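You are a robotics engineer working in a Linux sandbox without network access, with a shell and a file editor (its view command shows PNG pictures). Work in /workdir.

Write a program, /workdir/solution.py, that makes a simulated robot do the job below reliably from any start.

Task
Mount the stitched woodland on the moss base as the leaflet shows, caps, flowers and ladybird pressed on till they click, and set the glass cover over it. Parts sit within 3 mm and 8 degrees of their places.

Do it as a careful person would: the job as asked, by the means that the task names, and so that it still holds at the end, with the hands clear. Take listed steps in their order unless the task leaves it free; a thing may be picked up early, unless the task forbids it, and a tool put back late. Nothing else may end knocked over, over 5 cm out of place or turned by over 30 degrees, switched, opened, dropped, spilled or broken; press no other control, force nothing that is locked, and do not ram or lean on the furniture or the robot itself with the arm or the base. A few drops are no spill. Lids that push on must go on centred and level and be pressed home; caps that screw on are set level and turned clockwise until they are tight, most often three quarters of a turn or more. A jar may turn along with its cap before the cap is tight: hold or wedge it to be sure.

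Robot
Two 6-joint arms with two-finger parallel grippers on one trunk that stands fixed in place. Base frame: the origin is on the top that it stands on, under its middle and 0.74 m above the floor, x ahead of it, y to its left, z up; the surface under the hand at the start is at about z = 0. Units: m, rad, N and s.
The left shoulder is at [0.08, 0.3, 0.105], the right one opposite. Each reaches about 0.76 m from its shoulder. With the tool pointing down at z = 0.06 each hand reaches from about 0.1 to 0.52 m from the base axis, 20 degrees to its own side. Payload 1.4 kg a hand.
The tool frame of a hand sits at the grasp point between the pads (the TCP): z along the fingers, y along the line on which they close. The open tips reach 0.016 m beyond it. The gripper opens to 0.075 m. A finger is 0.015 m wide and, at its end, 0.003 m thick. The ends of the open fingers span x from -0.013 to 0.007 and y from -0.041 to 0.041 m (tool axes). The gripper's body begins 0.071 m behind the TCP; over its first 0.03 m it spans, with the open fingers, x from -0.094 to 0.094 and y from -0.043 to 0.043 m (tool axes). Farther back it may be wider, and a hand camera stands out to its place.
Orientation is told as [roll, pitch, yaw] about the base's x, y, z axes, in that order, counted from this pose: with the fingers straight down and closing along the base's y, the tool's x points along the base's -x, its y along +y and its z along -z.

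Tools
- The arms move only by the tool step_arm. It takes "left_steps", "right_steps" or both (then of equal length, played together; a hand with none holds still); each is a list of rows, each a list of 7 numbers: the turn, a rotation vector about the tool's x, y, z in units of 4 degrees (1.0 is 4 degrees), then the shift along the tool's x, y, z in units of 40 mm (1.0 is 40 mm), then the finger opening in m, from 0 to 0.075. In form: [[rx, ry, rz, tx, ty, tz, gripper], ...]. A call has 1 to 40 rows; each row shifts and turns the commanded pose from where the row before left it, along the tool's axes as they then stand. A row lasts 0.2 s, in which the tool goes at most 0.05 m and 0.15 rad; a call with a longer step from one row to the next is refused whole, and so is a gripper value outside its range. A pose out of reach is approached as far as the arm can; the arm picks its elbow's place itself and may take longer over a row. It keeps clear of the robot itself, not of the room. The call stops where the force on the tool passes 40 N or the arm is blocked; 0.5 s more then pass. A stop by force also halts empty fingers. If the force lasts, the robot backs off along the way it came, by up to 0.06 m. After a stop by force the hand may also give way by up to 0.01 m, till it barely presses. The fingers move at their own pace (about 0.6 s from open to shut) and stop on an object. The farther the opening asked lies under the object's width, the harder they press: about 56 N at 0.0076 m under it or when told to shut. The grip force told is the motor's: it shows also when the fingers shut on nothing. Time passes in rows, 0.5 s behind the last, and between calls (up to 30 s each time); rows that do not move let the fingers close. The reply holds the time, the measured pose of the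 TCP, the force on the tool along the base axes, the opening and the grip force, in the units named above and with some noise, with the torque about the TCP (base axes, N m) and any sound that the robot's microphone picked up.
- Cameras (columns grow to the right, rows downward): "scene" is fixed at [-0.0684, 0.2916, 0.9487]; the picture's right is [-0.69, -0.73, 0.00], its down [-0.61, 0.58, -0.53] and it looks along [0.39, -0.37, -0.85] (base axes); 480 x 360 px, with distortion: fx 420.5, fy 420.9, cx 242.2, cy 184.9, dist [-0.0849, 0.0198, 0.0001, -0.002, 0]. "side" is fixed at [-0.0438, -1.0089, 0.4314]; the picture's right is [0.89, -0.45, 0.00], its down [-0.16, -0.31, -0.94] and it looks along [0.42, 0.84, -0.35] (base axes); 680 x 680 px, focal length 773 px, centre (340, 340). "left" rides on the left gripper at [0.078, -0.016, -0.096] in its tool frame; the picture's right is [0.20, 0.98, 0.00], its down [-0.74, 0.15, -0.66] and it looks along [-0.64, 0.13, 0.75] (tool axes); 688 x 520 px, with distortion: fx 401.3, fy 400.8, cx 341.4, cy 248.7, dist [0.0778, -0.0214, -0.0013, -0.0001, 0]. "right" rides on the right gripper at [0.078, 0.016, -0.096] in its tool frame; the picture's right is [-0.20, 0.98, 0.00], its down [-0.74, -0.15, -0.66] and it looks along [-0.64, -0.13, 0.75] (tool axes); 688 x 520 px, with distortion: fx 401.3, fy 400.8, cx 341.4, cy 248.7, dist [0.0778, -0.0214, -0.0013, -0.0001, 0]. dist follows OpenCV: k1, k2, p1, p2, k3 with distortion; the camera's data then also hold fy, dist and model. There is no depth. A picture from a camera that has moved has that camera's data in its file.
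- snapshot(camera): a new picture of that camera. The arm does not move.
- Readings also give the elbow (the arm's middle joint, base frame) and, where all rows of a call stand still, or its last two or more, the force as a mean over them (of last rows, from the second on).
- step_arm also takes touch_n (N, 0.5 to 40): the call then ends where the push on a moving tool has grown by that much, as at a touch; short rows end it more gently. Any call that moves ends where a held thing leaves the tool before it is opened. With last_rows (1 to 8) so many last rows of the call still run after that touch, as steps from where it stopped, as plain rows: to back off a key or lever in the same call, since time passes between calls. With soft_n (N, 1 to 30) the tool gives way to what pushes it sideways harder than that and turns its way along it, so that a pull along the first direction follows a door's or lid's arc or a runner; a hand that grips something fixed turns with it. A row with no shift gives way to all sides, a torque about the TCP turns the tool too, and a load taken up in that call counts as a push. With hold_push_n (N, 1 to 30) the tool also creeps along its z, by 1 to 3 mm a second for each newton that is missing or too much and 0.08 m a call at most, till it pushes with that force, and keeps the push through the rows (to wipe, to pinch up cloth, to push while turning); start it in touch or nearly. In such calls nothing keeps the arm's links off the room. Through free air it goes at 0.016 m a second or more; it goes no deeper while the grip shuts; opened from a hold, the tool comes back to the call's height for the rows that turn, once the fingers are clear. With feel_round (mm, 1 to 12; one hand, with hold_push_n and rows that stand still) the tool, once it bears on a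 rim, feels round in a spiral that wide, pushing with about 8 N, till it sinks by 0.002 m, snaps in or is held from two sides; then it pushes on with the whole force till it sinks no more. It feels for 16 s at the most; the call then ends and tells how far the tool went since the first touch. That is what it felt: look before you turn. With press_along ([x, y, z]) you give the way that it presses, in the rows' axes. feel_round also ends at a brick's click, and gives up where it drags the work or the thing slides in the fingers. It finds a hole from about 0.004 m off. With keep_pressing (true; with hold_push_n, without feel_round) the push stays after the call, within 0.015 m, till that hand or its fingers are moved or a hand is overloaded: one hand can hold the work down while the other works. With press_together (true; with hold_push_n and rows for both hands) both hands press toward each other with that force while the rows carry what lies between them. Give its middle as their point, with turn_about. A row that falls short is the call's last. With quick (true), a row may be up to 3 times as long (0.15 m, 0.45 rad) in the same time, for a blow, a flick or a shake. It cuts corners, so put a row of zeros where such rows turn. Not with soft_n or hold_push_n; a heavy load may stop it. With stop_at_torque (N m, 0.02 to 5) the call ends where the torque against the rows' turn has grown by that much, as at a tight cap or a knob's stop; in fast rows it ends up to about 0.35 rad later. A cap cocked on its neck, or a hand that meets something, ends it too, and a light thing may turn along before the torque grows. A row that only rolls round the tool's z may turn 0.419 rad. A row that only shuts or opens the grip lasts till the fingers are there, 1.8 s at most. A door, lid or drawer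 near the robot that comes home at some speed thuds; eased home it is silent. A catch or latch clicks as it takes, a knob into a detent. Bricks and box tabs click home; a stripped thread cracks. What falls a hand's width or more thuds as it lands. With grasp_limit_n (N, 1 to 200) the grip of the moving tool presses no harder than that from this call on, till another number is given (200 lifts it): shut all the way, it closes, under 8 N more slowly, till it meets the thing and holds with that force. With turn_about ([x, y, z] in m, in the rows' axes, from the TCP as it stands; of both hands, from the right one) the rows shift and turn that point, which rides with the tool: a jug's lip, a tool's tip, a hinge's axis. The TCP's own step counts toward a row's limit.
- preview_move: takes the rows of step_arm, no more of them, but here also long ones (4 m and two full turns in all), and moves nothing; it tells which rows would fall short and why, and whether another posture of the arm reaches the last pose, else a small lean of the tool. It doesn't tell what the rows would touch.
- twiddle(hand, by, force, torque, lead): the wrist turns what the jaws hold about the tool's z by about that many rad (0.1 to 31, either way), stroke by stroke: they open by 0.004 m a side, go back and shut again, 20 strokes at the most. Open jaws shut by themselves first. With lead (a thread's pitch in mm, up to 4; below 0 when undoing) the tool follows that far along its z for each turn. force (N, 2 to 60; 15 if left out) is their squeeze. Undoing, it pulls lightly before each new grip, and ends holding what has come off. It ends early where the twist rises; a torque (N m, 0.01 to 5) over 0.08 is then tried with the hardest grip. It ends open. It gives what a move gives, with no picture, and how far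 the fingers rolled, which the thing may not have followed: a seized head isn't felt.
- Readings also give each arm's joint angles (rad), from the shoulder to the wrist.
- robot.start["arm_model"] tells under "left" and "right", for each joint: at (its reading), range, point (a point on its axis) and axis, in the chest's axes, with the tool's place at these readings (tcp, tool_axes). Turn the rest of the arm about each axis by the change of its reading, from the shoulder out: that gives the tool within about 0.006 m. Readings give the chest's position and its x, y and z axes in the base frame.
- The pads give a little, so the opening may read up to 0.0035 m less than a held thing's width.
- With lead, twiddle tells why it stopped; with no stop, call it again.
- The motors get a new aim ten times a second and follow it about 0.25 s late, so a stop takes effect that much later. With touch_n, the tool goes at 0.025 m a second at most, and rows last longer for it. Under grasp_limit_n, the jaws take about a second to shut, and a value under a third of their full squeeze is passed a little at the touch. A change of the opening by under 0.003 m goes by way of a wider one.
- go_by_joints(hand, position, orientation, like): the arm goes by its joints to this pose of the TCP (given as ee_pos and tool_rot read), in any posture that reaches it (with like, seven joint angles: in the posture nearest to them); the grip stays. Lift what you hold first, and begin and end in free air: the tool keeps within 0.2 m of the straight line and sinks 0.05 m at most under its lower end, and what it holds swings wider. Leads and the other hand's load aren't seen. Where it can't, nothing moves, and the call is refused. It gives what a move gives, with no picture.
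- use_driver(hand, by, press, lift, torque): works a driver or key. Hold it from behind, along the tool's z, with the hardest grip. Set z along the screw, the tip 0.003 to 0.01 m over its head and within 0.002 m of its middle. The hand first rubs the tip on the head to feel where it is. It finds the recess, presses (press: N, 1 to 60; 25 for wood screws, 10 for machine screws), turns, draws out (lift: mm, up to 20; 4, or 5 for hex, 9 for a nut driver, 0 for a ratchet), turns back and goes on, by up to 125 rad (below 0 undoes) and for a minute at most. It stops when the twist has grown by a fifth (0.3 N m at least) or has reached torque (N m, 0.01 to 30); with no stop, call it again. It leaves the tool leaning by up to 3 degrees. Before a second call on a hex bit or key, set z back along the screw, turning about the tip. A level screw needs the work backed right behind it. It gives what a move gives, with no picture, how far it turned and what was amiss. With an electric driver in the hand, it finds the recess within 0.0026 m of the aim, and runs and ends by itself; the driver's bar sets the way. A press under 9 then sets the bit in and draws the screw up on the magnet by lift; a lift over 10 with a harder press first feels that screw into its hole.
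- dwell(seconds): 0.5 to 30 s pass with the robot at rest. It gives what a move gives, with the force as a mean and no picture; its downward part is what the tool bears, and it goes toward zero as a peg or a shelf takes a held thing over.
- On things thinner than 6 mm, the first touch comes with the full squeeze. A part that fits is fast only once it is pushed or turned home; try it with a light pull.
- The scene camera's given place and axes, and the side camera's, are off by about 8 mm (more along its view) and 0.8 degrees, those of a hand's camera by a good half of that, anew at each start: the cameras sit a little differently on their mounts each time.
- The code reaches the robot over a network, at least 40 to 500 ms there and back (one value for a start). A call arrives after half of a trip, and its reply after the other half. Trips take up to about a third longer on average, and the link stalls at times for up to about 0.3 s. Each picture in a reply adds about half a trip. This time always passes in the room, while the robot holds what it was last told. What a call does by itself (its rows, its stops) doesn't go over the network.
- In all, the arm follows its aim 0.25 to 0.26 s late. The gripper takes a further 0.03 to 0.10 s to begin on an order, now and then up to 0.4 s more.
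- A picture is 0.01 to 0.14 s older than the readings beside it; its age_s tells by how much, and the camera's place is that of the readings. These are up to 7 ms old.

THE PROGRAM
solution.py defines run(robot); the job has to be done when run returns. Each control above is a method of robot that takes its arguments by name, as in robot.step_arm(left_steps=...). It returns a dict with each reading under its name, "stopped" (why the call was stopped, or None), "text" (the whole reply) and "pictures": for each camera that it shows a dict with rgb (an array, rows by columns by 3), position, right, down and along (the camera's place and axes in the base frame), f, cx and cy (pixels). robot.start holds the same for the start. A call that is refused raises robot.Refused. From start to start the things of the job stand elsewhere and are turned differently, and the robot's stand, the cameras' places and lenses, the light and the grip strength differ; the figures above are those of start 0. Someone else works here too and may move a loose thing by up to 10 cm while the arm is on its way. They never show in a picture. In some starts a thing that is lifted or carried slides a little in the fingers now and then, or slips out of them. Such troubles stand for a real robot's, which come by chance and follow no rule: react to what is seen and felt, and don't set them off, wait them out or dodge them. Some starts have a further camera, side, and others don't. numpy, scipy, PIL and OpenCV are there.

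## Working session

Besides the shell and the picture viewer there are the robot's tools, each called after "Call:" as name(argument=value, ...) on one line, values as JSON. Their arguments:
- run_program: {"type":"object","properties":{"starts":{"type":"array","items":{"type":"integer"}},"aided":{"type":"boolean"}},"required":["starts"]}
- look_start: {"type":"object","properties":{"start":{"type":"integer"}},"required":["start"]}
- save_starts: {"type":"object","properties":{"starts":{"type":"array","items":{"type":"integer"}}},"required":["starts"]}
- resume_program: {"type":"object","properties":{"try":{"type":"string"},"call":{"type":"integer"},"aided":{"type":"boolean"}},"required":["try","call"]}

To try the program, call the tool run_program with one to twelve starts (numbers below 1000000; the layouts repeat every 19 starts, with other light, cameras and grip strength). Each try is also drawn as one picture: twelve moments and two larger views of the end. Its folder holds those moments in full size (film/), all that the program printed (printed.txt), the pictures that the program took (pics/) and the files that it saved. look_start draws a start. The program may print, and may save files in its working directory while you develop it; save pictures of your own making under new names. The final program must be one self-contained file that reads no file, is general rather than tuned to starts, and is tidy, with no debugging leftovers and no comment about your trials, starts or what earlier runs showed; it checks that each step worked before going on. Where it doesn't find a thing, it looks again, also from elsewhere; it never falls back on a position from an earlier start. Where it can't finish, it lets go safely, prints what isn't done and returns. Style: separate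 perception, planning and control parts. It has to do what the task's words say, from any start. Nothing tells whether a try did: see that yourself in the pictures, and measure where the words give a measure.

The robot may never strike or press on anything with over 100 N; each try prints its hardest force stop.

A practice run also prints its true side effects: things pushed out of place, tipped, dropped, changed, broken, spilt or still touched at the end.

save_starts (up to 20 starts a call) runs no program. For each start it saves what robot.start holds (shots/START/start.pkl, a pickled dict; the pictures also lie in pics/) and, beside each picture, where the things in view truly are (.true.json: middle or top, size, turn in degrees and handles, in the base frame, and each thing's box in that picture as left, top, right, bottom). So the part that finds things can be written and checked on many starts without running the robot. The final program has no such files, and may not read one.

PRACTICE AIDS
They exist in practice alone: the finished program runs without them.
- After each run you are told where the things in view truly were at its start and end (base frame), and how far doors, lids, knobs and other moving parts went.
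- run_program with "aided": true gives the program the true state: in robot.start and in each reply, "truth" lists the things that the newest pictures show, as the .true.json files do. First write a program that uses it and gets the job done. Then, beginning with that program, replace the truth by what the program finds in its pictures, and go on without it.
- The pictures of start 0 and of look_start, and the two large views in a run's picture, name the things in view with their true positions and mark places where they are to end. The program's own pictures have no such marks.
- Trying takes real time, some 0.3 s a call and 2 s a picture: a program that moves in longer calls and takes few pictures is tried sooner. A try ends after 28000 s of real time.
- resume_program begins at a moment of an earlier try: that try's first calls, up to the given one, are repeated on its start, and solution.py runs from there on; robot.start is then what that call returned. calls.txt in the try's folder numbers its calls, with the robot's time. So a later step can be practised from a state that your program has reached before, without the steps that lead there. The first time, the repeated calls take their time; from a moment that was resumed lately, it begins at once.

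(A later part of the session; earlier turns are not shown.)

```bash
cd /workdir && cat wrapper.py devrun.py traces.py build.py; df -h . | tail -1; du -sh runs nn
```

```text
import sys;sys.path.insert(0,'/workdir')
from devrun import *
def run(robot): wrap_run(robot,cached=True,cap=75)
"""tracing wrapper round sol.py for practice runs"""
from dev0 import *
import shutil,sol,copy,functools,traceback
ST=dict(n=0,clock=0.,depth=0,job=None,truth=None,views=[],calls=[],f=None,tag='',save=True,robot=None)
def tr(*a):
    if ST['f'] is None: ST['f']=open('trace.txt','a',buffering=1)
    print('%4d %6.1f %5.0f'%(ST['n'],ST['clock'],time.process_time()),' '*ST['depth'],*a,file=ST['f'])
def mm(v): return np.round(np.asarray(v)/MM,1)
def ps(T): return '%s r%s'%(mm(T[:3,3]),np.round(turn_vector(T)/DEG,1))
T0=time.time()
class Cap(Exception): pass
class Rob:
    def __init__(s,robot): s.robot=robot;s.Refused=robot.Refused;s.start=robot.start;ST['truth']=robot.start.get('truth');ST['robot']=s
    def __getattr__(s,k):
        def f(**a):
            ST['n']+=1
            if time.time()-T0>ST.get('cap',20)*60 or os.path.exists('/workdir/STOP'): raise Cap()
            try: r=getattr(s.robot,k)(**a)
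            except s.Refused as e: tr('REFUSED',k,str(e)[:200]);raise
            if r.get('truth'): ST['truth']=r['truth']
            ST['clock']=r.get('clock',ST['clock'])
            if k!='snapshot':
                ST['reply']=r
                ST['calls'].append((ST['n'],k,a,{x:y for x,y in r.items() if x not in('pictures','truth')}))
                extra=[l for l in r['text'].splitlines() if not re.match(r'(left|right)_|clock|chest',l)]
                if r.get('stopped') or any(re.search('sound|hear|click|thud|reach|left the|slid|leant',l) for l in extra): tr('!!',k,r.get('stopped'),' | '.join(extra)[:300])
            return r
        return f
def traced(cls,name,show=lambda *a,**k:'',after=None):
    old=getattr(cls,name)
    @functools.wraps(old)
    def f(*a,**k):
        tr('>',name,show(*a,**k));ST['depth']+=1;tag=ST['tag'];ST['tag']=tag+'/'+name
        try:
            r=old(*a,**k)
            if after: tr('=',after(r,*a,**k))
            return r
        except Exception as e: tr('X',name,type(e).__name__,e);raise
        finally: ST['depth']-=1;ST['tag']=tag
    setattr(cls,name,f)
def noted(cls,name,after):
    old=getattr(cls,name)
    @functools.wraps(old)
    def f(*a,**k):
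        r=old(*a,**k);tr(name,after(r,*a,**k));return r
    setattr(cls,name,f)
def state(S):
    return dict(base=S.base,holder=S.holder,poses={p.name:None if p.pose is None else p.pose.copy() for p in S.parts},mounted=[p.name for p in S.parts if p.mounted],
        hands={n:dict(q=h.q,opening=h.opening,load=h.load and h.load.name,hold=h.hold,grip=h.grip,errors=h.kinematics.errors,balance=h.balance) for n,h in S.hands.items()})
_look=Arm.look
def look(s):
    v=_look(s);k=v.k=len(ST['views']);c=copy.copy(v);c.rgb=None
    if ST['save']: os.makedirs('v',exist_ok=True);cv2.imwrite('v/%03d.png'%k,v.rgb[...,::-1],[cv2.IMWRITE_PNG_COMPRESSION,1])
    ST['views'].append(dict(v=c,tag=ST['tag'],n=ST['n'],truth=ST['truth'],state=state(ST['job'].scene)));tr('look',s.name,'#%d'%k)
    with open('views.pkl','ab') as f: pickle.dump(ST['views'][-1],f)
    return v
Arm.look=look
def rs(r): return 'cost %.1f %s %s %s%s%s'%(r.cost,r.hand and r.hand.name,r.grip and gs(r.grip),'pick ' if r.pick else '','spot ' if r.spot is not None else '','takers' if r.takers else '')
def gs(g): return '%d/%d/%d'%(g.width/MM,apply(g.pose,Z*.011)[2]/MM+.5,np.round(np.arctan2(g.pose[2,0],-g.pose[2,2])/DEG))
def frc(a): return 'F%s w%.1f'%(np.array(ST['reply'][a.name+'_contact_force']),a.hand.opening/MM)
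exec(open('/workdir/traces.py').read())
def cache_name(): return '/workdir/cache/%d.pkl'%startno()
def save_cache(job):
    S=job.scene;os.makedirs('/workdir/cache',exist_ok=True)
    pickle.dump(dict(state(S),clutter=S.clutter.astype('f2'),moss=job.watcher.moss),open(cache_name(),'wb'))
def restore(S,d):
    S.base,S.holder=d['base'],d['holder']
    if 'clutter' in d: S.clutter=d['clutter'].astype('f4')
    for p in S.parts: p.pose=d['poses'][p.name];p.mounted=p.name in d['mounted']
    for n,h in S.hands.items(): h.kinematics=Kinematics(h.side,d['hands'][n]['errors']);h.balance=d['hands'][n]['balance']
_init=Job.__init__
def init(s,robot): _init(s,robot);ST['job']=s
Job.__init__=init
_survey=Watcher.survey
def survey(s):
    if ST.get('cached') and os.path.exists(cache_name()):
        d=pickle.load(open(cache_name(),'rb'));s.scene.set_clutter(unknown_clutter())
        for arm in s.arms: arm.follow([arm.aim-[0,.5,.05,0,0,0]]);s.arms.park(arm)
        restore(s.scene,d);s.moss=d['moss'];s.scene.sought=[]
    else: _survey(s);save_cache(ST['job'])
    shutil.copy(cache_name(),'cache.pkl')
    tr('missing',[p.name for p in s.scene.parts if p.pose is None])
Watcher.survey=survey
def wrap_run(robot,f=None,**o):
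    ST.update(o)
    try: (f or sol.run)(Rob(robot))
    except Cap: print('CAP')
    except Exception: tr(traceback.format_exc());print(traceback.format_exc()[-400:])
    finally: pickle.dump(dict(calls=ST['calls'],state=state(ST['job'].scene)),open('end.pkl','wb'));import resource;print('cpu %.0f views %d rss %d'%(time.process_time(),len(ST['views']),resource.getrusage(0).ru_maxrss/1024))
def _pr(*a):
    tr('PRINT',*a);ST['np']=ST.get('np',0)+1
    if ST['np']<=5 or not a[0].startswith('Setback'): print(str(a[0])[:110])
    if ST['np']>40: raise Cap()
sol.print=_pr
from tt import true_of,true_base
def truth_of(S,p):
    T=ST['truth'];B=true_base(T)
    if not T or p.pose is None: return ''
    t=true_of(T,p,p.middle)
    if not t: return ''
    if B is None or (S.bearer(p) and not S.bearer(p).mounted) or norm(p.middle-S.base[:3,3])>.25: return 'T tilt %d'%t['tilt']
    return 'T %s tilt %d'%((mm(apply(inverse(S.seat(p))@S.base@inverse(B),np.array(t['centre']))-p.shape.middle)).round(1),t['tilt'])
def hg(h): return ps(shift(-PADS)@h.hold@h.grip.pose@shift(PADS))
def off(a): return 'off %s'%mm(ST['job'].fitter.offset(a.hand)) if a.hand.load and re.search('mount|cover',ST['tag']) else ''
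for m in('survey','calibrate','seek_base'): traced(Watcher,m)
traced(Watcher,'seek',lambda s,parts,*a,**k:[p.name for p in parts][:3],lambda r,s,parts,*a,**k:[(p.name,None if p.pose is None else ps(p.pose)) for p in parts][:3])
_mb=Scene.move_base
def mb(s,p): tr('base',ps(inverse(s.base)@p));_mb(s,p)
Scene.move_base=mb
noted(Watcher,'measure_load',lambda r,s,h,v:'%.2f/%.2f hold %s %s %s'%(ST['fh'],h.certainty,hg(h),off(s.arms.of[h]),truth_of(s.scene,h.load)))
_fh=sol.fit_held
def fh(*a):
    r=_fh(*a);ST['fh']=r[1];return r
sol.fit_held=fh
_tb=Watcher.track_base
def tb(*a):
    r=_tb(*a)
    if not r: tr('NOMATCH')
    return r
Watcher.track_base=tb
traced(Handler,'pick',lambda s,a,p,*r:(a.name,p.name,ps(p.pose)))
_cf=Watcher.confirm
def cf(s,p,v):
    b=p.pose;m=p.middle
    try: _cf(s,p,v)
    finally: tr('confirm',p.name,'%.2f'%ST['agr'],ps(shift(-m)@p.pose@inverse(b)@shift(m)))
Watcher.confirm=cf
_ag=sol.agreement
def ag(*a): ST['agr']=r=_ag(*a);return r
sol.agreement=ag;ST['agr']=0
noted(Handler,'reach_round',lambda r,s,a,p,g,t:'d %s %.2f'%(mm((r-t)[:3,3]),ST['agr']))
noted(Watcher,'measure_cover',lambda r,s,h,v:'%.2f hold %s %s %s'%(ST['agr'],hg(h),off(s.arms.of[h]),truth_of(s.scene,h.load)))
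noted(Arm,'press',lambda r,a,f,n:'%d %s %s %s'%(f,frc(a),off(a),'CLICKED' if a.clicked else ''))
noted(Fitter,'is_stuck',lambda r,s,a:str(r))
noted(Watcher,'glance_at_base',lambda r,s,a:'%s %s'%(off(a),truth_of(s.scene,a.hand.load) if a.hand.load else ''))
traced(Fitter,'mount',lambda s,a:(a.name,a.hand.load.name));traced(Fitter,'set_cover');traced(Fitter,'try_seat',lambda s,a,o:mm(o),lambda r,*a:r)
traced(Handler,'close_on',lambda s,a,p,g,*x:(a.name,p.name,gs(g)),lambda r,s,a,*x:frc(a))
for m in('lower','let_go','set_down','hand_over','put_away'): traced(Handler,m,lambda s,a,*x:a.name)
_cs=Scene.is_seated
def cs(s,p):
    r=_cs(s,p)
    if p.pose is None or not s.has_seat(p): return r
    tr('seated',r,p.name,'%.2f'%ST['agr'],ps(shift(-p.shape.middle)@inverse(s.seat(p))@p.pose@inverse(p.shape.nearest_alike(s.seat(p),p.pose))@s.seat(p)@shift(p.shape.middle)),truth_of(s,p));return r
Scene.is_seated=cs
traced(Watcher,'check_seated')
noted(Arm,'glide',lambda r,a,*t,**k:'miss %s %s %s %s'%(mm(apply(a.hand.tool,PADS)-apply(t[-1],PADS)),frc(a),'push' if 'force' in k else '',off(a)))
noted(Arm,'dip',lambda r,a,p,d:'%.1f %s %s'%(d/MM,frc(a),off(a)));noted(Arm,'relax',lambda r,a:off(a))
noted(Arm,'settle',lambda r,a,t,p,*x:'miss %s'%(mm(apply(a.hand.tool,p)-apply(t,p))))
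noted(Arms,'travel',lambda r,s,a,g,*x:'%s %s miss %s'%(a.name,np.round(g,2),mm(a.hand.tool[:3,3]-a.hand.kinematics.tool(g)[:3,3])))
noted(RoutePlanner,'plan',lambda r,s:s.part.name+' '+rs(r))
noted(RoutePlanner,'plan_aside',lambda r,s,*a:s.part.name+' '+rs(r))
traced(Handler,'slide',lambda s,p,u:(p.name,u.hand.name,mm(u.spot-p.pose)[:2,3]));traced(Job,'clear_way');traced(Job,'recover',lambda s,t:str(t))
import glob,sys
s=''.join(open(f).read() for f in sorted(glob.glob('/workdir/src/*.py')))
open('/workdir/sol.py','w').write(s)
if 'final' in sys.argv: open('/workdir/solution.py','w').write(s.rstrip()+'\n')
/dev/vda        252G   16G   67G  19% /
8.1G	runs
5.2G	nn
```

```bash
cd /workdir && cat nn/train.py | head -70; ls nn; cat nn/chain3.sh 2>/dev/null; tail -3 runs/018_start13/printed.txt
```

```text
"""python3 nn/train.py OUT STEPS LR INIT|- real files(name:weight)..."""
import sys;sys.path.insert(0,'/workdir')
from dev0 import *
from numpy.lib.stride_tricks import sliding_window_view as swv
import ctypes;ctypes.CDLL('libc.so.6').mallopt(-3,1<<30);ctypes.CDLL('libc.so.6').mallopt(-1,1<<30)
rng=np.random.default_rng();f32=np.float32;N=96;K=24
LAY=[(3,12,24),(1,96,32),(3,32,32),(1,128,48),(3,48,48),(1,192,40),(3,40,40),(1,40,48),(3,48,32),(3,32,24),(3,24,32),(3,48,48),(3,40,40),(3,48,48),(3,32,32),(1,32,K)]
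ORDER=[0,1,2,3,4,11,5,6,12,7,13,8,14,9,10,15]
LUT=(np.log(np.arange(256)+16.)-4.8).astype(f32);MIX=np.array([[.6,.6,.6],[3,-3,0],[0,3,-3]],f32)
def prep(rgb): return cv2.transform(cv2.LUT(rgb,LUT),MIX)
def cols(x):
    n,h,w,c=x.shape;p=np.zeros((n,h+2,w+2,c),f32);p[:,1:-1,1:-1]=x
    return swv(p,(3,3,c),(1,2,3)).reshape(-1,9*c)
def s2d(x): n,h,w,c=x.shape;return x.reshape(n,h//2,2,w//2,2*c).swapaxes(2,3).reshape(n,h//2,w//2,4*c)
def d2s(x): n,h,w,c=x.shape;return x.reshape(n,h,w,2,c//2).swapaxes(2,3).reshape(n,2*h,2*w,c//4)
def up(x): return x.repeat(2,2).repeat(2,1)
def dn(g): g=g[:,::2]+g[:,1::2];return g[:,:,::2]+g[:,:,1::2]
def net(W,x,G=None):
    T={}
    def L(i,x,relu=True):
        c=cols(x) if LAY[i][0]==3 else x.reshape(-1,x.shape[-1]);y=c@W[i][:-1];y+=W[i][-1]
        if relu: np.maximum(y,0,out=y)
        if G: T[i]=(c,y if relu else None)
        return y.reshape(*x.shape[:3],-1)
    def B(i,g):
        c,y=T[i];s=g.shape;g=g.reshape(-1,s[-1])
        if y is not None: g=g*(y>0)
        G[i][:-1]+=c.T@g;G[i][-1]+=np.ones(len(g),f32)@g;k,ci,co=LAY[i]
        if i: return (g@W[i][:-1].T if k==1 else cols(g.reshape(s))@W[i][:-1].reshape(9,ci,co)[::-1].swapaxes(1,2).reshape(-1,ci)).reshape(*s[:3],-1)
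    R=lambda i,x:x+L(i,x);RB=lambda i,g:g+B(i,g)
    a=L(0,s2d(x));b=R(2,L(1,s2d(a)));c=R(11,R(4,L(3,s2d(b))));d=R(12,R(6,L(5,s2d(c))))
    out=L(15,L(10,a+up(L(9,R(14,b+up(L(8,R(13,c+up(L(7,d))))))))),False)
    def back(g):
        ga=B(10,B(15,g));gb=RB(14,B(9,dn(ga)));gc=RB(13,B(8,dn(gb)));gd=B(7,dn(gc))
        gc+=d2s(B(5,RB(6,RB(12,gd))));gb+=d2s(B(3,RB(4,RB(11,gc))));ga+=d2s(B(1,RB(2,gb)));B(0,ga)
    return out,back
HARD=np.zeros((256,K),f32);HARD[:K]=np.eye(K)/4
def grad(out,lab):
    z=np.ascontiguousarray(out.reshape(-1,K).T);z-=z.max(0);np.maximum(z,-30,out=z);p=np.exp(z,out=z);p/=p.sum(0)
    l=s2d(lab[...,None]).reshape(-1,4).T;i=np.arange(p.shape[1]);g=p*((l!=255).sum(0)*.25).astype(f32);loss=0
    for r in l:
        k=r<K;g[r[k],i[k]]-=.25;loss-=np.log(p[r[k],i[k]]).sum()/4
    for code,S in((24,[0,1,2,3,4]),(25,[0,4])):
        w=((l==code).sum(0)*.25).astype(f32);g[S]-=p[S]*(w/p[S].sum(0))
    pl=((l>4)&(l<K)).any(0);g*=np.maximum(np.where(pl,f32(1),f32(.4)),np.minimum(20*p[5:].sum(0),1))
    return np.ascontiguousarray(g.T).reshape(out.shape),loss/len(i)
class Data:
    def __init__(s,files):
        s.R=[np.memmap(f.split(':')[0],np.uint8,'r').reshape(-1,520,688,4) for f in files];w=np.array([float(f.split(':')[1]) for f in files]);s.w=w/w.sum();s.info={}
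        s.S=[(a[1],cv2.imdecode(a[2],0)) for a in pickle.load(open('/workdir/nn/sprites.pkl','rb'))]
    def get(s):
        U=rng.uniform;r=rng.choice(len(s.R),p=s.w);k=rng.integers(len(s.R[r]));R=np.asarray(s.R[r][k])
        if (r,k) not in s.info:
            q=R[::4,::4];t=q[(q[...,3]==1)&(q[...,0]>=q[...,1])][:,:3];t=np.median(t,0) if len(t)>50 else np.array([180,153,117.])
            if t[0]>250: t=np.maximum(t,t[2]*np.array([1.45,1.27,1]))
            s.info[r,k]=(t/[225,188,140],[rng.permutation(np.argwhere(q[...,3]==c))[:12]*4 for c in np.unique(q[...,3]) if 4<c<K for _ in range({8:5,16:2,6:2,5:2,9:2}.get(c,1))])
        gain,spots=s.info[r,k];real=len(spots) and U()<.68;n=N if U()<.6 else int(N*U(.7,1.4))
        for _ in range(3):
            y,x=rng.choice(spots[rng.integers(len(spots))])-n//2+rng.integers(-30,30,2) if real else (rng.integers(-20,540-n),rng.integers(-20,708-n))
            y,x=min(max(y,0),520-n),min(max(x,0),688-n);C=R[y:y+n,x:x+n];l=C[::12,::12,3]
            if real or ((l==4)|(l==255)).mean()<.7 and ((l==1).mean()<.97 or U()<.5): break
        im=C[...,:3].astype(f32);lab=C[...,3].copy()
        if n!=N: im=cv2.resize(im,(N,N));lab=cv2.resize(lab,(N,N),interpolation=cv2.INTER_NEAREST_EXACT)
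        sig=U(.3,1.);noise=np.empty((N,N,3),f32);cv2.randn(noise.reshape(N,-1),0,1);noise=cv2.GaussianBlur(noise+noise[...,:1]*f32(U(0,1.5)),(3,3),U(.3,.7));grain=noise*f32(U(0,3.5));gain=gain*np.exp(rng.normal(-.03,.1))
        def over(rgb,a,shadow):
            nonlocal im
            if shadow:
                sh=cv2.resize(cv2.GaussianBlur(cv2.warpAffine(a,np.array([[.25,0,U(-1,1)-.37],[0,.25,U(-1,1)-.37]]),(N//4,N//4)),(0,0),U(.4,2.5)),(N,N));im*=(1-f32(shadow)*sh)[...,None]
            a=a[...,None];im=im*(1-a)+rgb+grain*a
        if U()<.07:
chain1.sh
chain2.sh
chain3.log
chain3.sh
chain4.log
chain4.sh
edge.py
lab1.py
lab2.py
lab3.py
label.py
pack.py
poses2.pkl
poses2.py
poses2b.py
real1.u8
real2.u8
real3.u8
real4.u8
real5.u8
real6.u8
sprites.pkl
sprites.py
train.py
w1.pkl
w2.pkl
w3.pkl
w4.pkl
w4a.pkl
w5.pkl
w6.log
w6.pkl
cd /workdir
export SOLDIR=/workdir/frozen3 OMP_NUM_THREADS=1 OPENBLAS_NUM_THREADS=1
for s in 13 0 2 9 10 11 18 6; do THR=2.5 timeout 1500 python3 nn/lab3.py nn/real5.u8 17 $s; cp v/lab.png v/lab17_$s.png; done
for s in 16 5 1 3 4 6 7 12 14 17; do THR=10 timeout 1500 python3 nn/lab3.py nn/real5.u8 16 $s 90; cp v/lab.png v/lab16_$s.png; done
echo labelled
Setback: the cover is not where it was.
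The woodland is mounted and covered.
cpu 78 views 153 rss 192
```

```bash
cd /workdir && tail -3 nn/w6.log; cat > nn/chain5.sh <<'E'
cd /workdir
export OMP_NUM_THREADS=1 OPENBLAS_NUM_THREADS=1 SOLDIR=/workdir/frozen4
while ! grep -q labelled nn/chain4.log; do sleep 5; done
python3 nn/train.py nn/w7.pkl 9000 1e-3 nn/w6.pkl nn/real1.u8:1 nn/real2.u8:1 nn/real3.u8:1 nn/real4.u8:1 nn/real5.u8:2 nn/real6.u8:3 nn/real7.u8:2 > nn/w7.log 2>&1
echo trained >> nn/w7.log
E
sed -n 70,120p nn/train.py | cut -c1-260; nohup bash nn/chain5.sh > /dev/null 2>&1 &
cd /workdir; python3 build.py; cat t_route.py | head -30; cat dry.py | head -40
```

```text
6500 1288 0.1848
6750 1341 0.1767
7000 1393 0.1799
        if U()<.07:
            rad=U(50,300);an=U(0,7);asp=U(.25,1);yy,xx=np.mgrid[:N,:N].astype(f32)-f32(U(10,86));t=U(0,7)
            u=xx*f32(np.cos(an))+yy*f32(np.sin(an))+f32(rad*np.cos(t));v=(yy*f32(np.cos(an))-xx*f32(np.sin(an)))/f32(asp)+f32(rad*np.sin(t));h=np.hypot(u,v)+.01;d=(h-rad)*h/(np.hypot(u,v/asp)+.01);w=rad/94*1.5
            a=cv2.GaussianBlur(np.clip(w+.5-abs(d),0,1),(0,0),sig);sh=U(.6,1.05)+U(0,.6)*np.exp(-(d/w*1.5)**2)*(.5+.5*np.sin(u/rad*5+an))**2;hz=U(0,.3)
            over(((a*sh)[...,None]*([165,112,30]*gain)*(1-hz)+a[...,None]*hz*170*gain).astype(f32),a,U(0,.4));lab[abs(d)<w]=6
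        c=U(15,81,2);sc=np.exp(U(np.log(.7),np.log(3.8)))/3
        for j in range(rng.choice([0,0,0,1] if real else [0,1,1,2,2,3,4])):
            S,Ls=s.S[rng.integers(len(s.S))];h,w=S.shape[:2];z=sc*U(.85,1.15);c=U(10,86,2) if U()<.6 else c+rng.normal(0,50*sc,2)
            M=cv2.getRotationMatrix2D((0,0),U(0,360),z);M[:,2]=c-M[:,:2]@[w/2,h*U(.1,.9)]
            if z<.8: S=cv2.GaussianBlur(S,(0,0),.35/z)
            P=cv2.GaussianBlur(cv2.warpAffine(S,M,(N,N)).astype(f32),(0,0),sig);M[:,2]-=M[:,:2]@[.25,.25];M[:,:2]/=2;l=cv2.warpAffine(Ls,M,(N,N),flags=cv2.INTER_NEAREST)
            over(P[...,:3]*(1.275*gain).astype(f32),np.ascontiguousarray(P[...,3])/255,U(0,.55) if U()<.7 else 0);lab=np.where(l>0,l,lab)
        if not real and U()<.25:
            F=np.asarray(s.R[0][rng.integers(len(s.R[0]))])[150:350,240:440]
            for j in range(rng.integers(1,3)):
                M=cv2.getRotationMatrix2D((0,0),U(0,360),U(.6,1.3));M[:,2]=c+rng.normal(0,22,2)-M[:,:2]@[100,60];a=cv2.GaussianBlur(cv2.warpAffine((F[...,3]==4).astype(f32),M,(N,N)),(0,0),sig+.3)
                over(cv2.warpAffine(cv2.erode(F[...,:3],None),M,(N,N))*a[...,None],a,U(0,.4));lab[a>.5]=4
        if U()<.3 and im.mean()>50: im=im*cv2.resize(np.exp(-U(0,.6)-U(0,.5)*rng.random((3,3,1))).astype(f32)**np.array([U(.9,1.05),U(.9,1),U(1,1.2)],f32),(N,N),interpolation=cv2.INTER_CUBIC)
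        if U()<.25: im=cv2.GaussianBlur(im,(0,0),U(.4,1.))
        m=np.eye(3)+(np.eye(3)-1/3)*rng.normal(0,.05);m=m*np.exp(rng.normal(0,.11)+rng.normal(0,.018,3))[:,None]
        im=cv2.transform(im,np.c_[m,np.full(3,rng.normal(0,4))])+noise[::-1]*f32(max(U(-2,3),0));im=np.clip(im,0,255).astype(np.uint8)
        if U()<.5: im,lab=im[::-1],lab[::-1]
        if U()<.5: im,lab=im[:,::-1],lab[:,::-1]
        if U()<.5: im,lab=im.swapaxes(0,1),lab.T
        return np.ascontiguousarray(im),lab
def ortho(g):
    x=g/(norm(g)+1e-12);t=x.shape[0]>x.shape[1];x=x.T if t else x
    for _ in range(5): a=x@x.T;x=3.4445*x+(-4.775*a+2.0315*a@a)@x
    return x.T if t else x
def grow(W): return W if len(W)==len(LAY) else W[:11]+[rng.normal(0,.002,(k*k*a+1,b)).astype(f32) for k,a,b in LAY[11:15]]+W[11:]
if __name__=='__main__':
    name,steps,lr0,init=sys.argv[1],int(sys.argv[2]),float(sys.argv[3]),sys.argv[4];D=Data(sys.argv[5:])
    W=grow(pickle.load(open(init,'rb'))) if init!='-' else [np.vstack([rng.normal(0,(1.2/(k*k*a))**.5,(k*k*a,b)),np.zeros(b)]).astype(f32) for k,a,b in LAY]
    Mo=[w*0 for w in W];V=[w*0 for w in W];t0=time.time();acc=[]
    for it in range(1,steps+1):
        G=[w*0 for w in W]
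        for mb in range(8):
            b=[D.get() for _ in range(2)];out,back=net(W,np.array([prep(x[0]) for x in b]),G);g,l=grad(out,np.array([x[1] for x in b]));back(g);acc.append(l)
        lr=lr0*min(it/100,1,(steps-it+1)/steps/.7);gn=np.sqrt(sum((g*g).sum() for g in G))
        for i,(w,g,m,v) in enumerate(zip(W,G,Mo,V)):
            g/=gn;m+=.08*(g-m);v+=.01*(g*g-v);u=m/(np.sqrt(v/(1-.99**it))+1e-9)
            if i<len(W)-1: u[:-1]=ortho((.92*m+.08*g)[:-1])*(.25*max(w.shape)**.5)
            else: u*=2
            w[:-1]*=1-lr*.03;w-=lr*u
        if it%250==0 or it==20: print(it,round(time.time()-t0),np.mean(acc).round(4),flush=True);acc=[];pickle.dump(W,open(name,'wb'))
from dev0 import *
def getscene(n):
    import glob;fs=glob.glob('/workdir/cache/%d.pkl'%n)+glob.glob('/workdir/runs/014_start%d/cache.pkl'%n)
    if fs:
        from rl import scene_of
        S=scene_of(pickle.load(open(fs[0],'rb')));S.sought=[]
        for h in S.hands.values(): h.q=mirrored(h.side,PARKED)
        for p,k in zip(S.parts,KIT): p.shape=k.shape
        return S
    d=pickle.load(open('/workdir/tmp/scene%d.pkl'%n,'rb'));S=Scene();S.base=d['base'];S.holder=d['holder'];H=d['H'];H[:25]=0;H=np.minimum(H,leaflet_slope(H>0));H[93:]=.45;S.set_clutter(H)
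    for h in SIDES: S.hands[h].kinematics=d['arms'][h];S.hands[h].q=np.array([.7*SIDES[h],-.3,1.35,1.3,0,0])
    for p,k in zip(S.parts,KIT): p.pose=d['poses'].get(p.name);p.shape=k.shape
    S.sought=[];return S
KIT=make_kit()
def gs(g): return '%d/%d/%d'%(g.width/MM,apply(g.pose,Z*.009)[2]/MM+.5,np.round(np.arctan2(g.pose[2,0],-g.pose[2,2])/DEG))
if __name__=='__main__':
  for n in map(int,sys.argv[1:]):
    S=getscene(n);rng=np.random.default_rng(0);t=time.process_time();print(n,end=': ')
    for p in S.parts:
        if p.pose is not None:
            P=RoutePlanner(S,p,rng);r=P.plan()
            if r.cost==np.inf: print('\n ',p.name,'INF',np.array([P.costs(h,x,P.grips).min() for x in(p.pose,S.seat(p)) for h in S.hands.values()]).round(1),p.middle.round(2),'alone %.1f'%RoutePlanner(S,p,rng,S.parts[S.parts.index(p):]).plan().cost,end='; ')
            elif r.cost>4: print(p.name,r.hand.name[0],'hand' if r.takers else 'set' if r.spot is not None else '',gs(r.grip),'%.1f'%r.cost,end='; ')
        p.pose=S.seat(p)
    print('cpu %.0f'%(time.process_time()-t))
"""logic dry run: kinematic robot with dead band, perception stubbed by truth"""
import sys,os
os.makedirs('/workdir/tmp/999_start0',exist_ok=True);os.chdir('/workdir/tmp/999_start0');sys.path.insert(0,'/workdir')
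for f in('trace.txt','views.pkl'):
    if os.path.exists(f): os.remove(f)
from devrun import *
from t_route import getscene
import fake
class Sim(fake.Fake):
    def __init__(s):
        s.q={h:np.array([0,.433,1.33,1.386,0,0]) for h in SIDES};s.t=0;s.pics=0;s.calls=0;super().__init__();s.C={h:T.copy() for h,T in s.T.items()}
    def step_arm(s,**k):
        s.calls+=1;s.t+=.8;job=ST['job']
        for h in SIDES:
            arm=job.arms.of[job.scene.hands[h]]
            for r in k.get(h+'_steps',[]):
                r=np.array(r);assert norm(r[:3])*4*DEG<=.15 and norm(r[3:6])*.04<=.05,r
                s.C[h]=s.C[h]@shift(r[3:6]*.04)@turn(r[:3]*4*DEG);s.t+=.2
                a=backward(SIDES[h],s.C[h]);q=s.q[h]
                if not(np.all(a>JOINT_LOW-.03) and np.all(a<JOINT_HIGH+.03)): print('LIMIT',a,ST['tag'])
                s.q[h]=np.clip(q,a-arm.lead(q,1),a-arm.lead(q,-1));s.T[h]=forward(SIDES[h],s.q[h])
                if r[6]>0: s.g[h]=r[6]
                elif arm.hand.load is None: s.g[h]=ST.pop('width',0)
        r=s.rep();r.update(text='',heard='snap',left_contact_force=0,right_contact_force=0);return r
    def go_by_joints(s,hand,position,orientation,like):
        r,p,y=orientation;s.C[hand]=shift(position)@turn_z(y)@turn_y(p)@turn_x(r)@TOOL_DOWN;return s.step_arm(**{hand+'_steps':[[0]*6+[ST['job'].arms.of[ST['job'].scene.hands[hand]].fingers]]})
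    def snapshot(s,camera): s.pics+=1;return super().snapshot(camera)
_co=Handler.close_on
def co(s,arm,part,grip,*a): ST['width']=grip.width-MM;return _co(s,arm,part,grip,*a)
Handler.close_on=co
Arm.strain=lambda s,q,f:np.zeros(6)
def press(a,f,n): a.glide(ST['job'].fitter.tool_for(a.hand,0))
Arm.press=press
_mi=Handler.move_in
def mi(s,arm,part,grip,tool): arm.glide(tool);return tool
Handler.move_in=mi
sol.fit_pose=lambda sh,v,g,*a,**k:g;sol.agreement=lambda *a:.9;sol.locate_base=lambda v,g,m:g
def survey(s):
    T=getscene(ST['layout']);S=s.scene;S.set_clutter(unknown_clutter())
    for arm in s.arms: arm.follow([arm.aim-[0,.5,.05,0,0,0]]);s.arms.park(arm)
```

```bash
cd /workdir && sed -i 's/cap=75/cap=120/' wrapper.py && cp wrapper.py solution.py && rm -f STOP && python3 build.py && python3 -c "import sol" && timeout 300 python3 t_route.py 11 8 && rm -rf frozen5 && mkdir frozen5 && cp sol.py frozen5/ && ls frozen4 && cat dev0.py | head -20
```

```text
11: tall fern l hand 14/2/-140 18.0; short fern l hand 20/15/-100 12.9; cpu 13
8: snail l  19/28/0 5.2; tall fern r hand 14/2/100 8.6; short fern l hand 20/18/80 8.2; blue flower l set 28/13/-20 5.9; ladybird r  18/9/20 4.5; cpu 11
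sol.py
import sys,os,re,pickle,time;sys.path.insert(0,'/workdir')
if 'SOLDIR' in os.environ: sys.path.insert(0,os.environ['SOLDIR'])
from sol import *
if 'WEIGHTS' in os.environ:
    import sol;_W=pickle.load(open(os.environ['WEIGHTS'],'rb'));_W=[(_W[i][:-1].reshape(s),_W[i][-1]) for i,s in zip([0,1,2,3,4,11,5,6,12,7,13,8,14,9,10,15],SEGMENTER_SHAPES)];sol.segmenter_layers=lambda:_W
np.set_printoptions(precision=3,suppress=True,linewidth=200)
def one_thread():
    import ctypes
        d=ctypes.CDLL(l)
        for f in ('scipy_openblas_set_num_threads64_','scipy_openblas_set_num_threads','openblas_set_num_threads'):
            if hasattr(d,f): getattr(d,f)(1)
    cv2.setNumThreads(1)
one_thread()
def startno(): return int(re.search(r'start(\d+)',os.getcwd()).group(1))
def rule_clutter(sy,floor=0.):
    x=CLUTTER_CORNER[0]+np.arange(CLUTTER_CELLS[0])[:,None]*.01;y=CLUTTER_CORNER[1]+np.arange(CLUTTER_CELLS[1])[None]*.01
    h=np.zeros(CLUTTER_CELLS[:2])+floor
    h=np.where((y<sy-.18)&(y>sy-.59),np.clip((x-.515)*1.45,floor,.26),h)
    h=np.where(((y>sy+.22)|(y<sy-.84))&(x>.13),.2,h)
```

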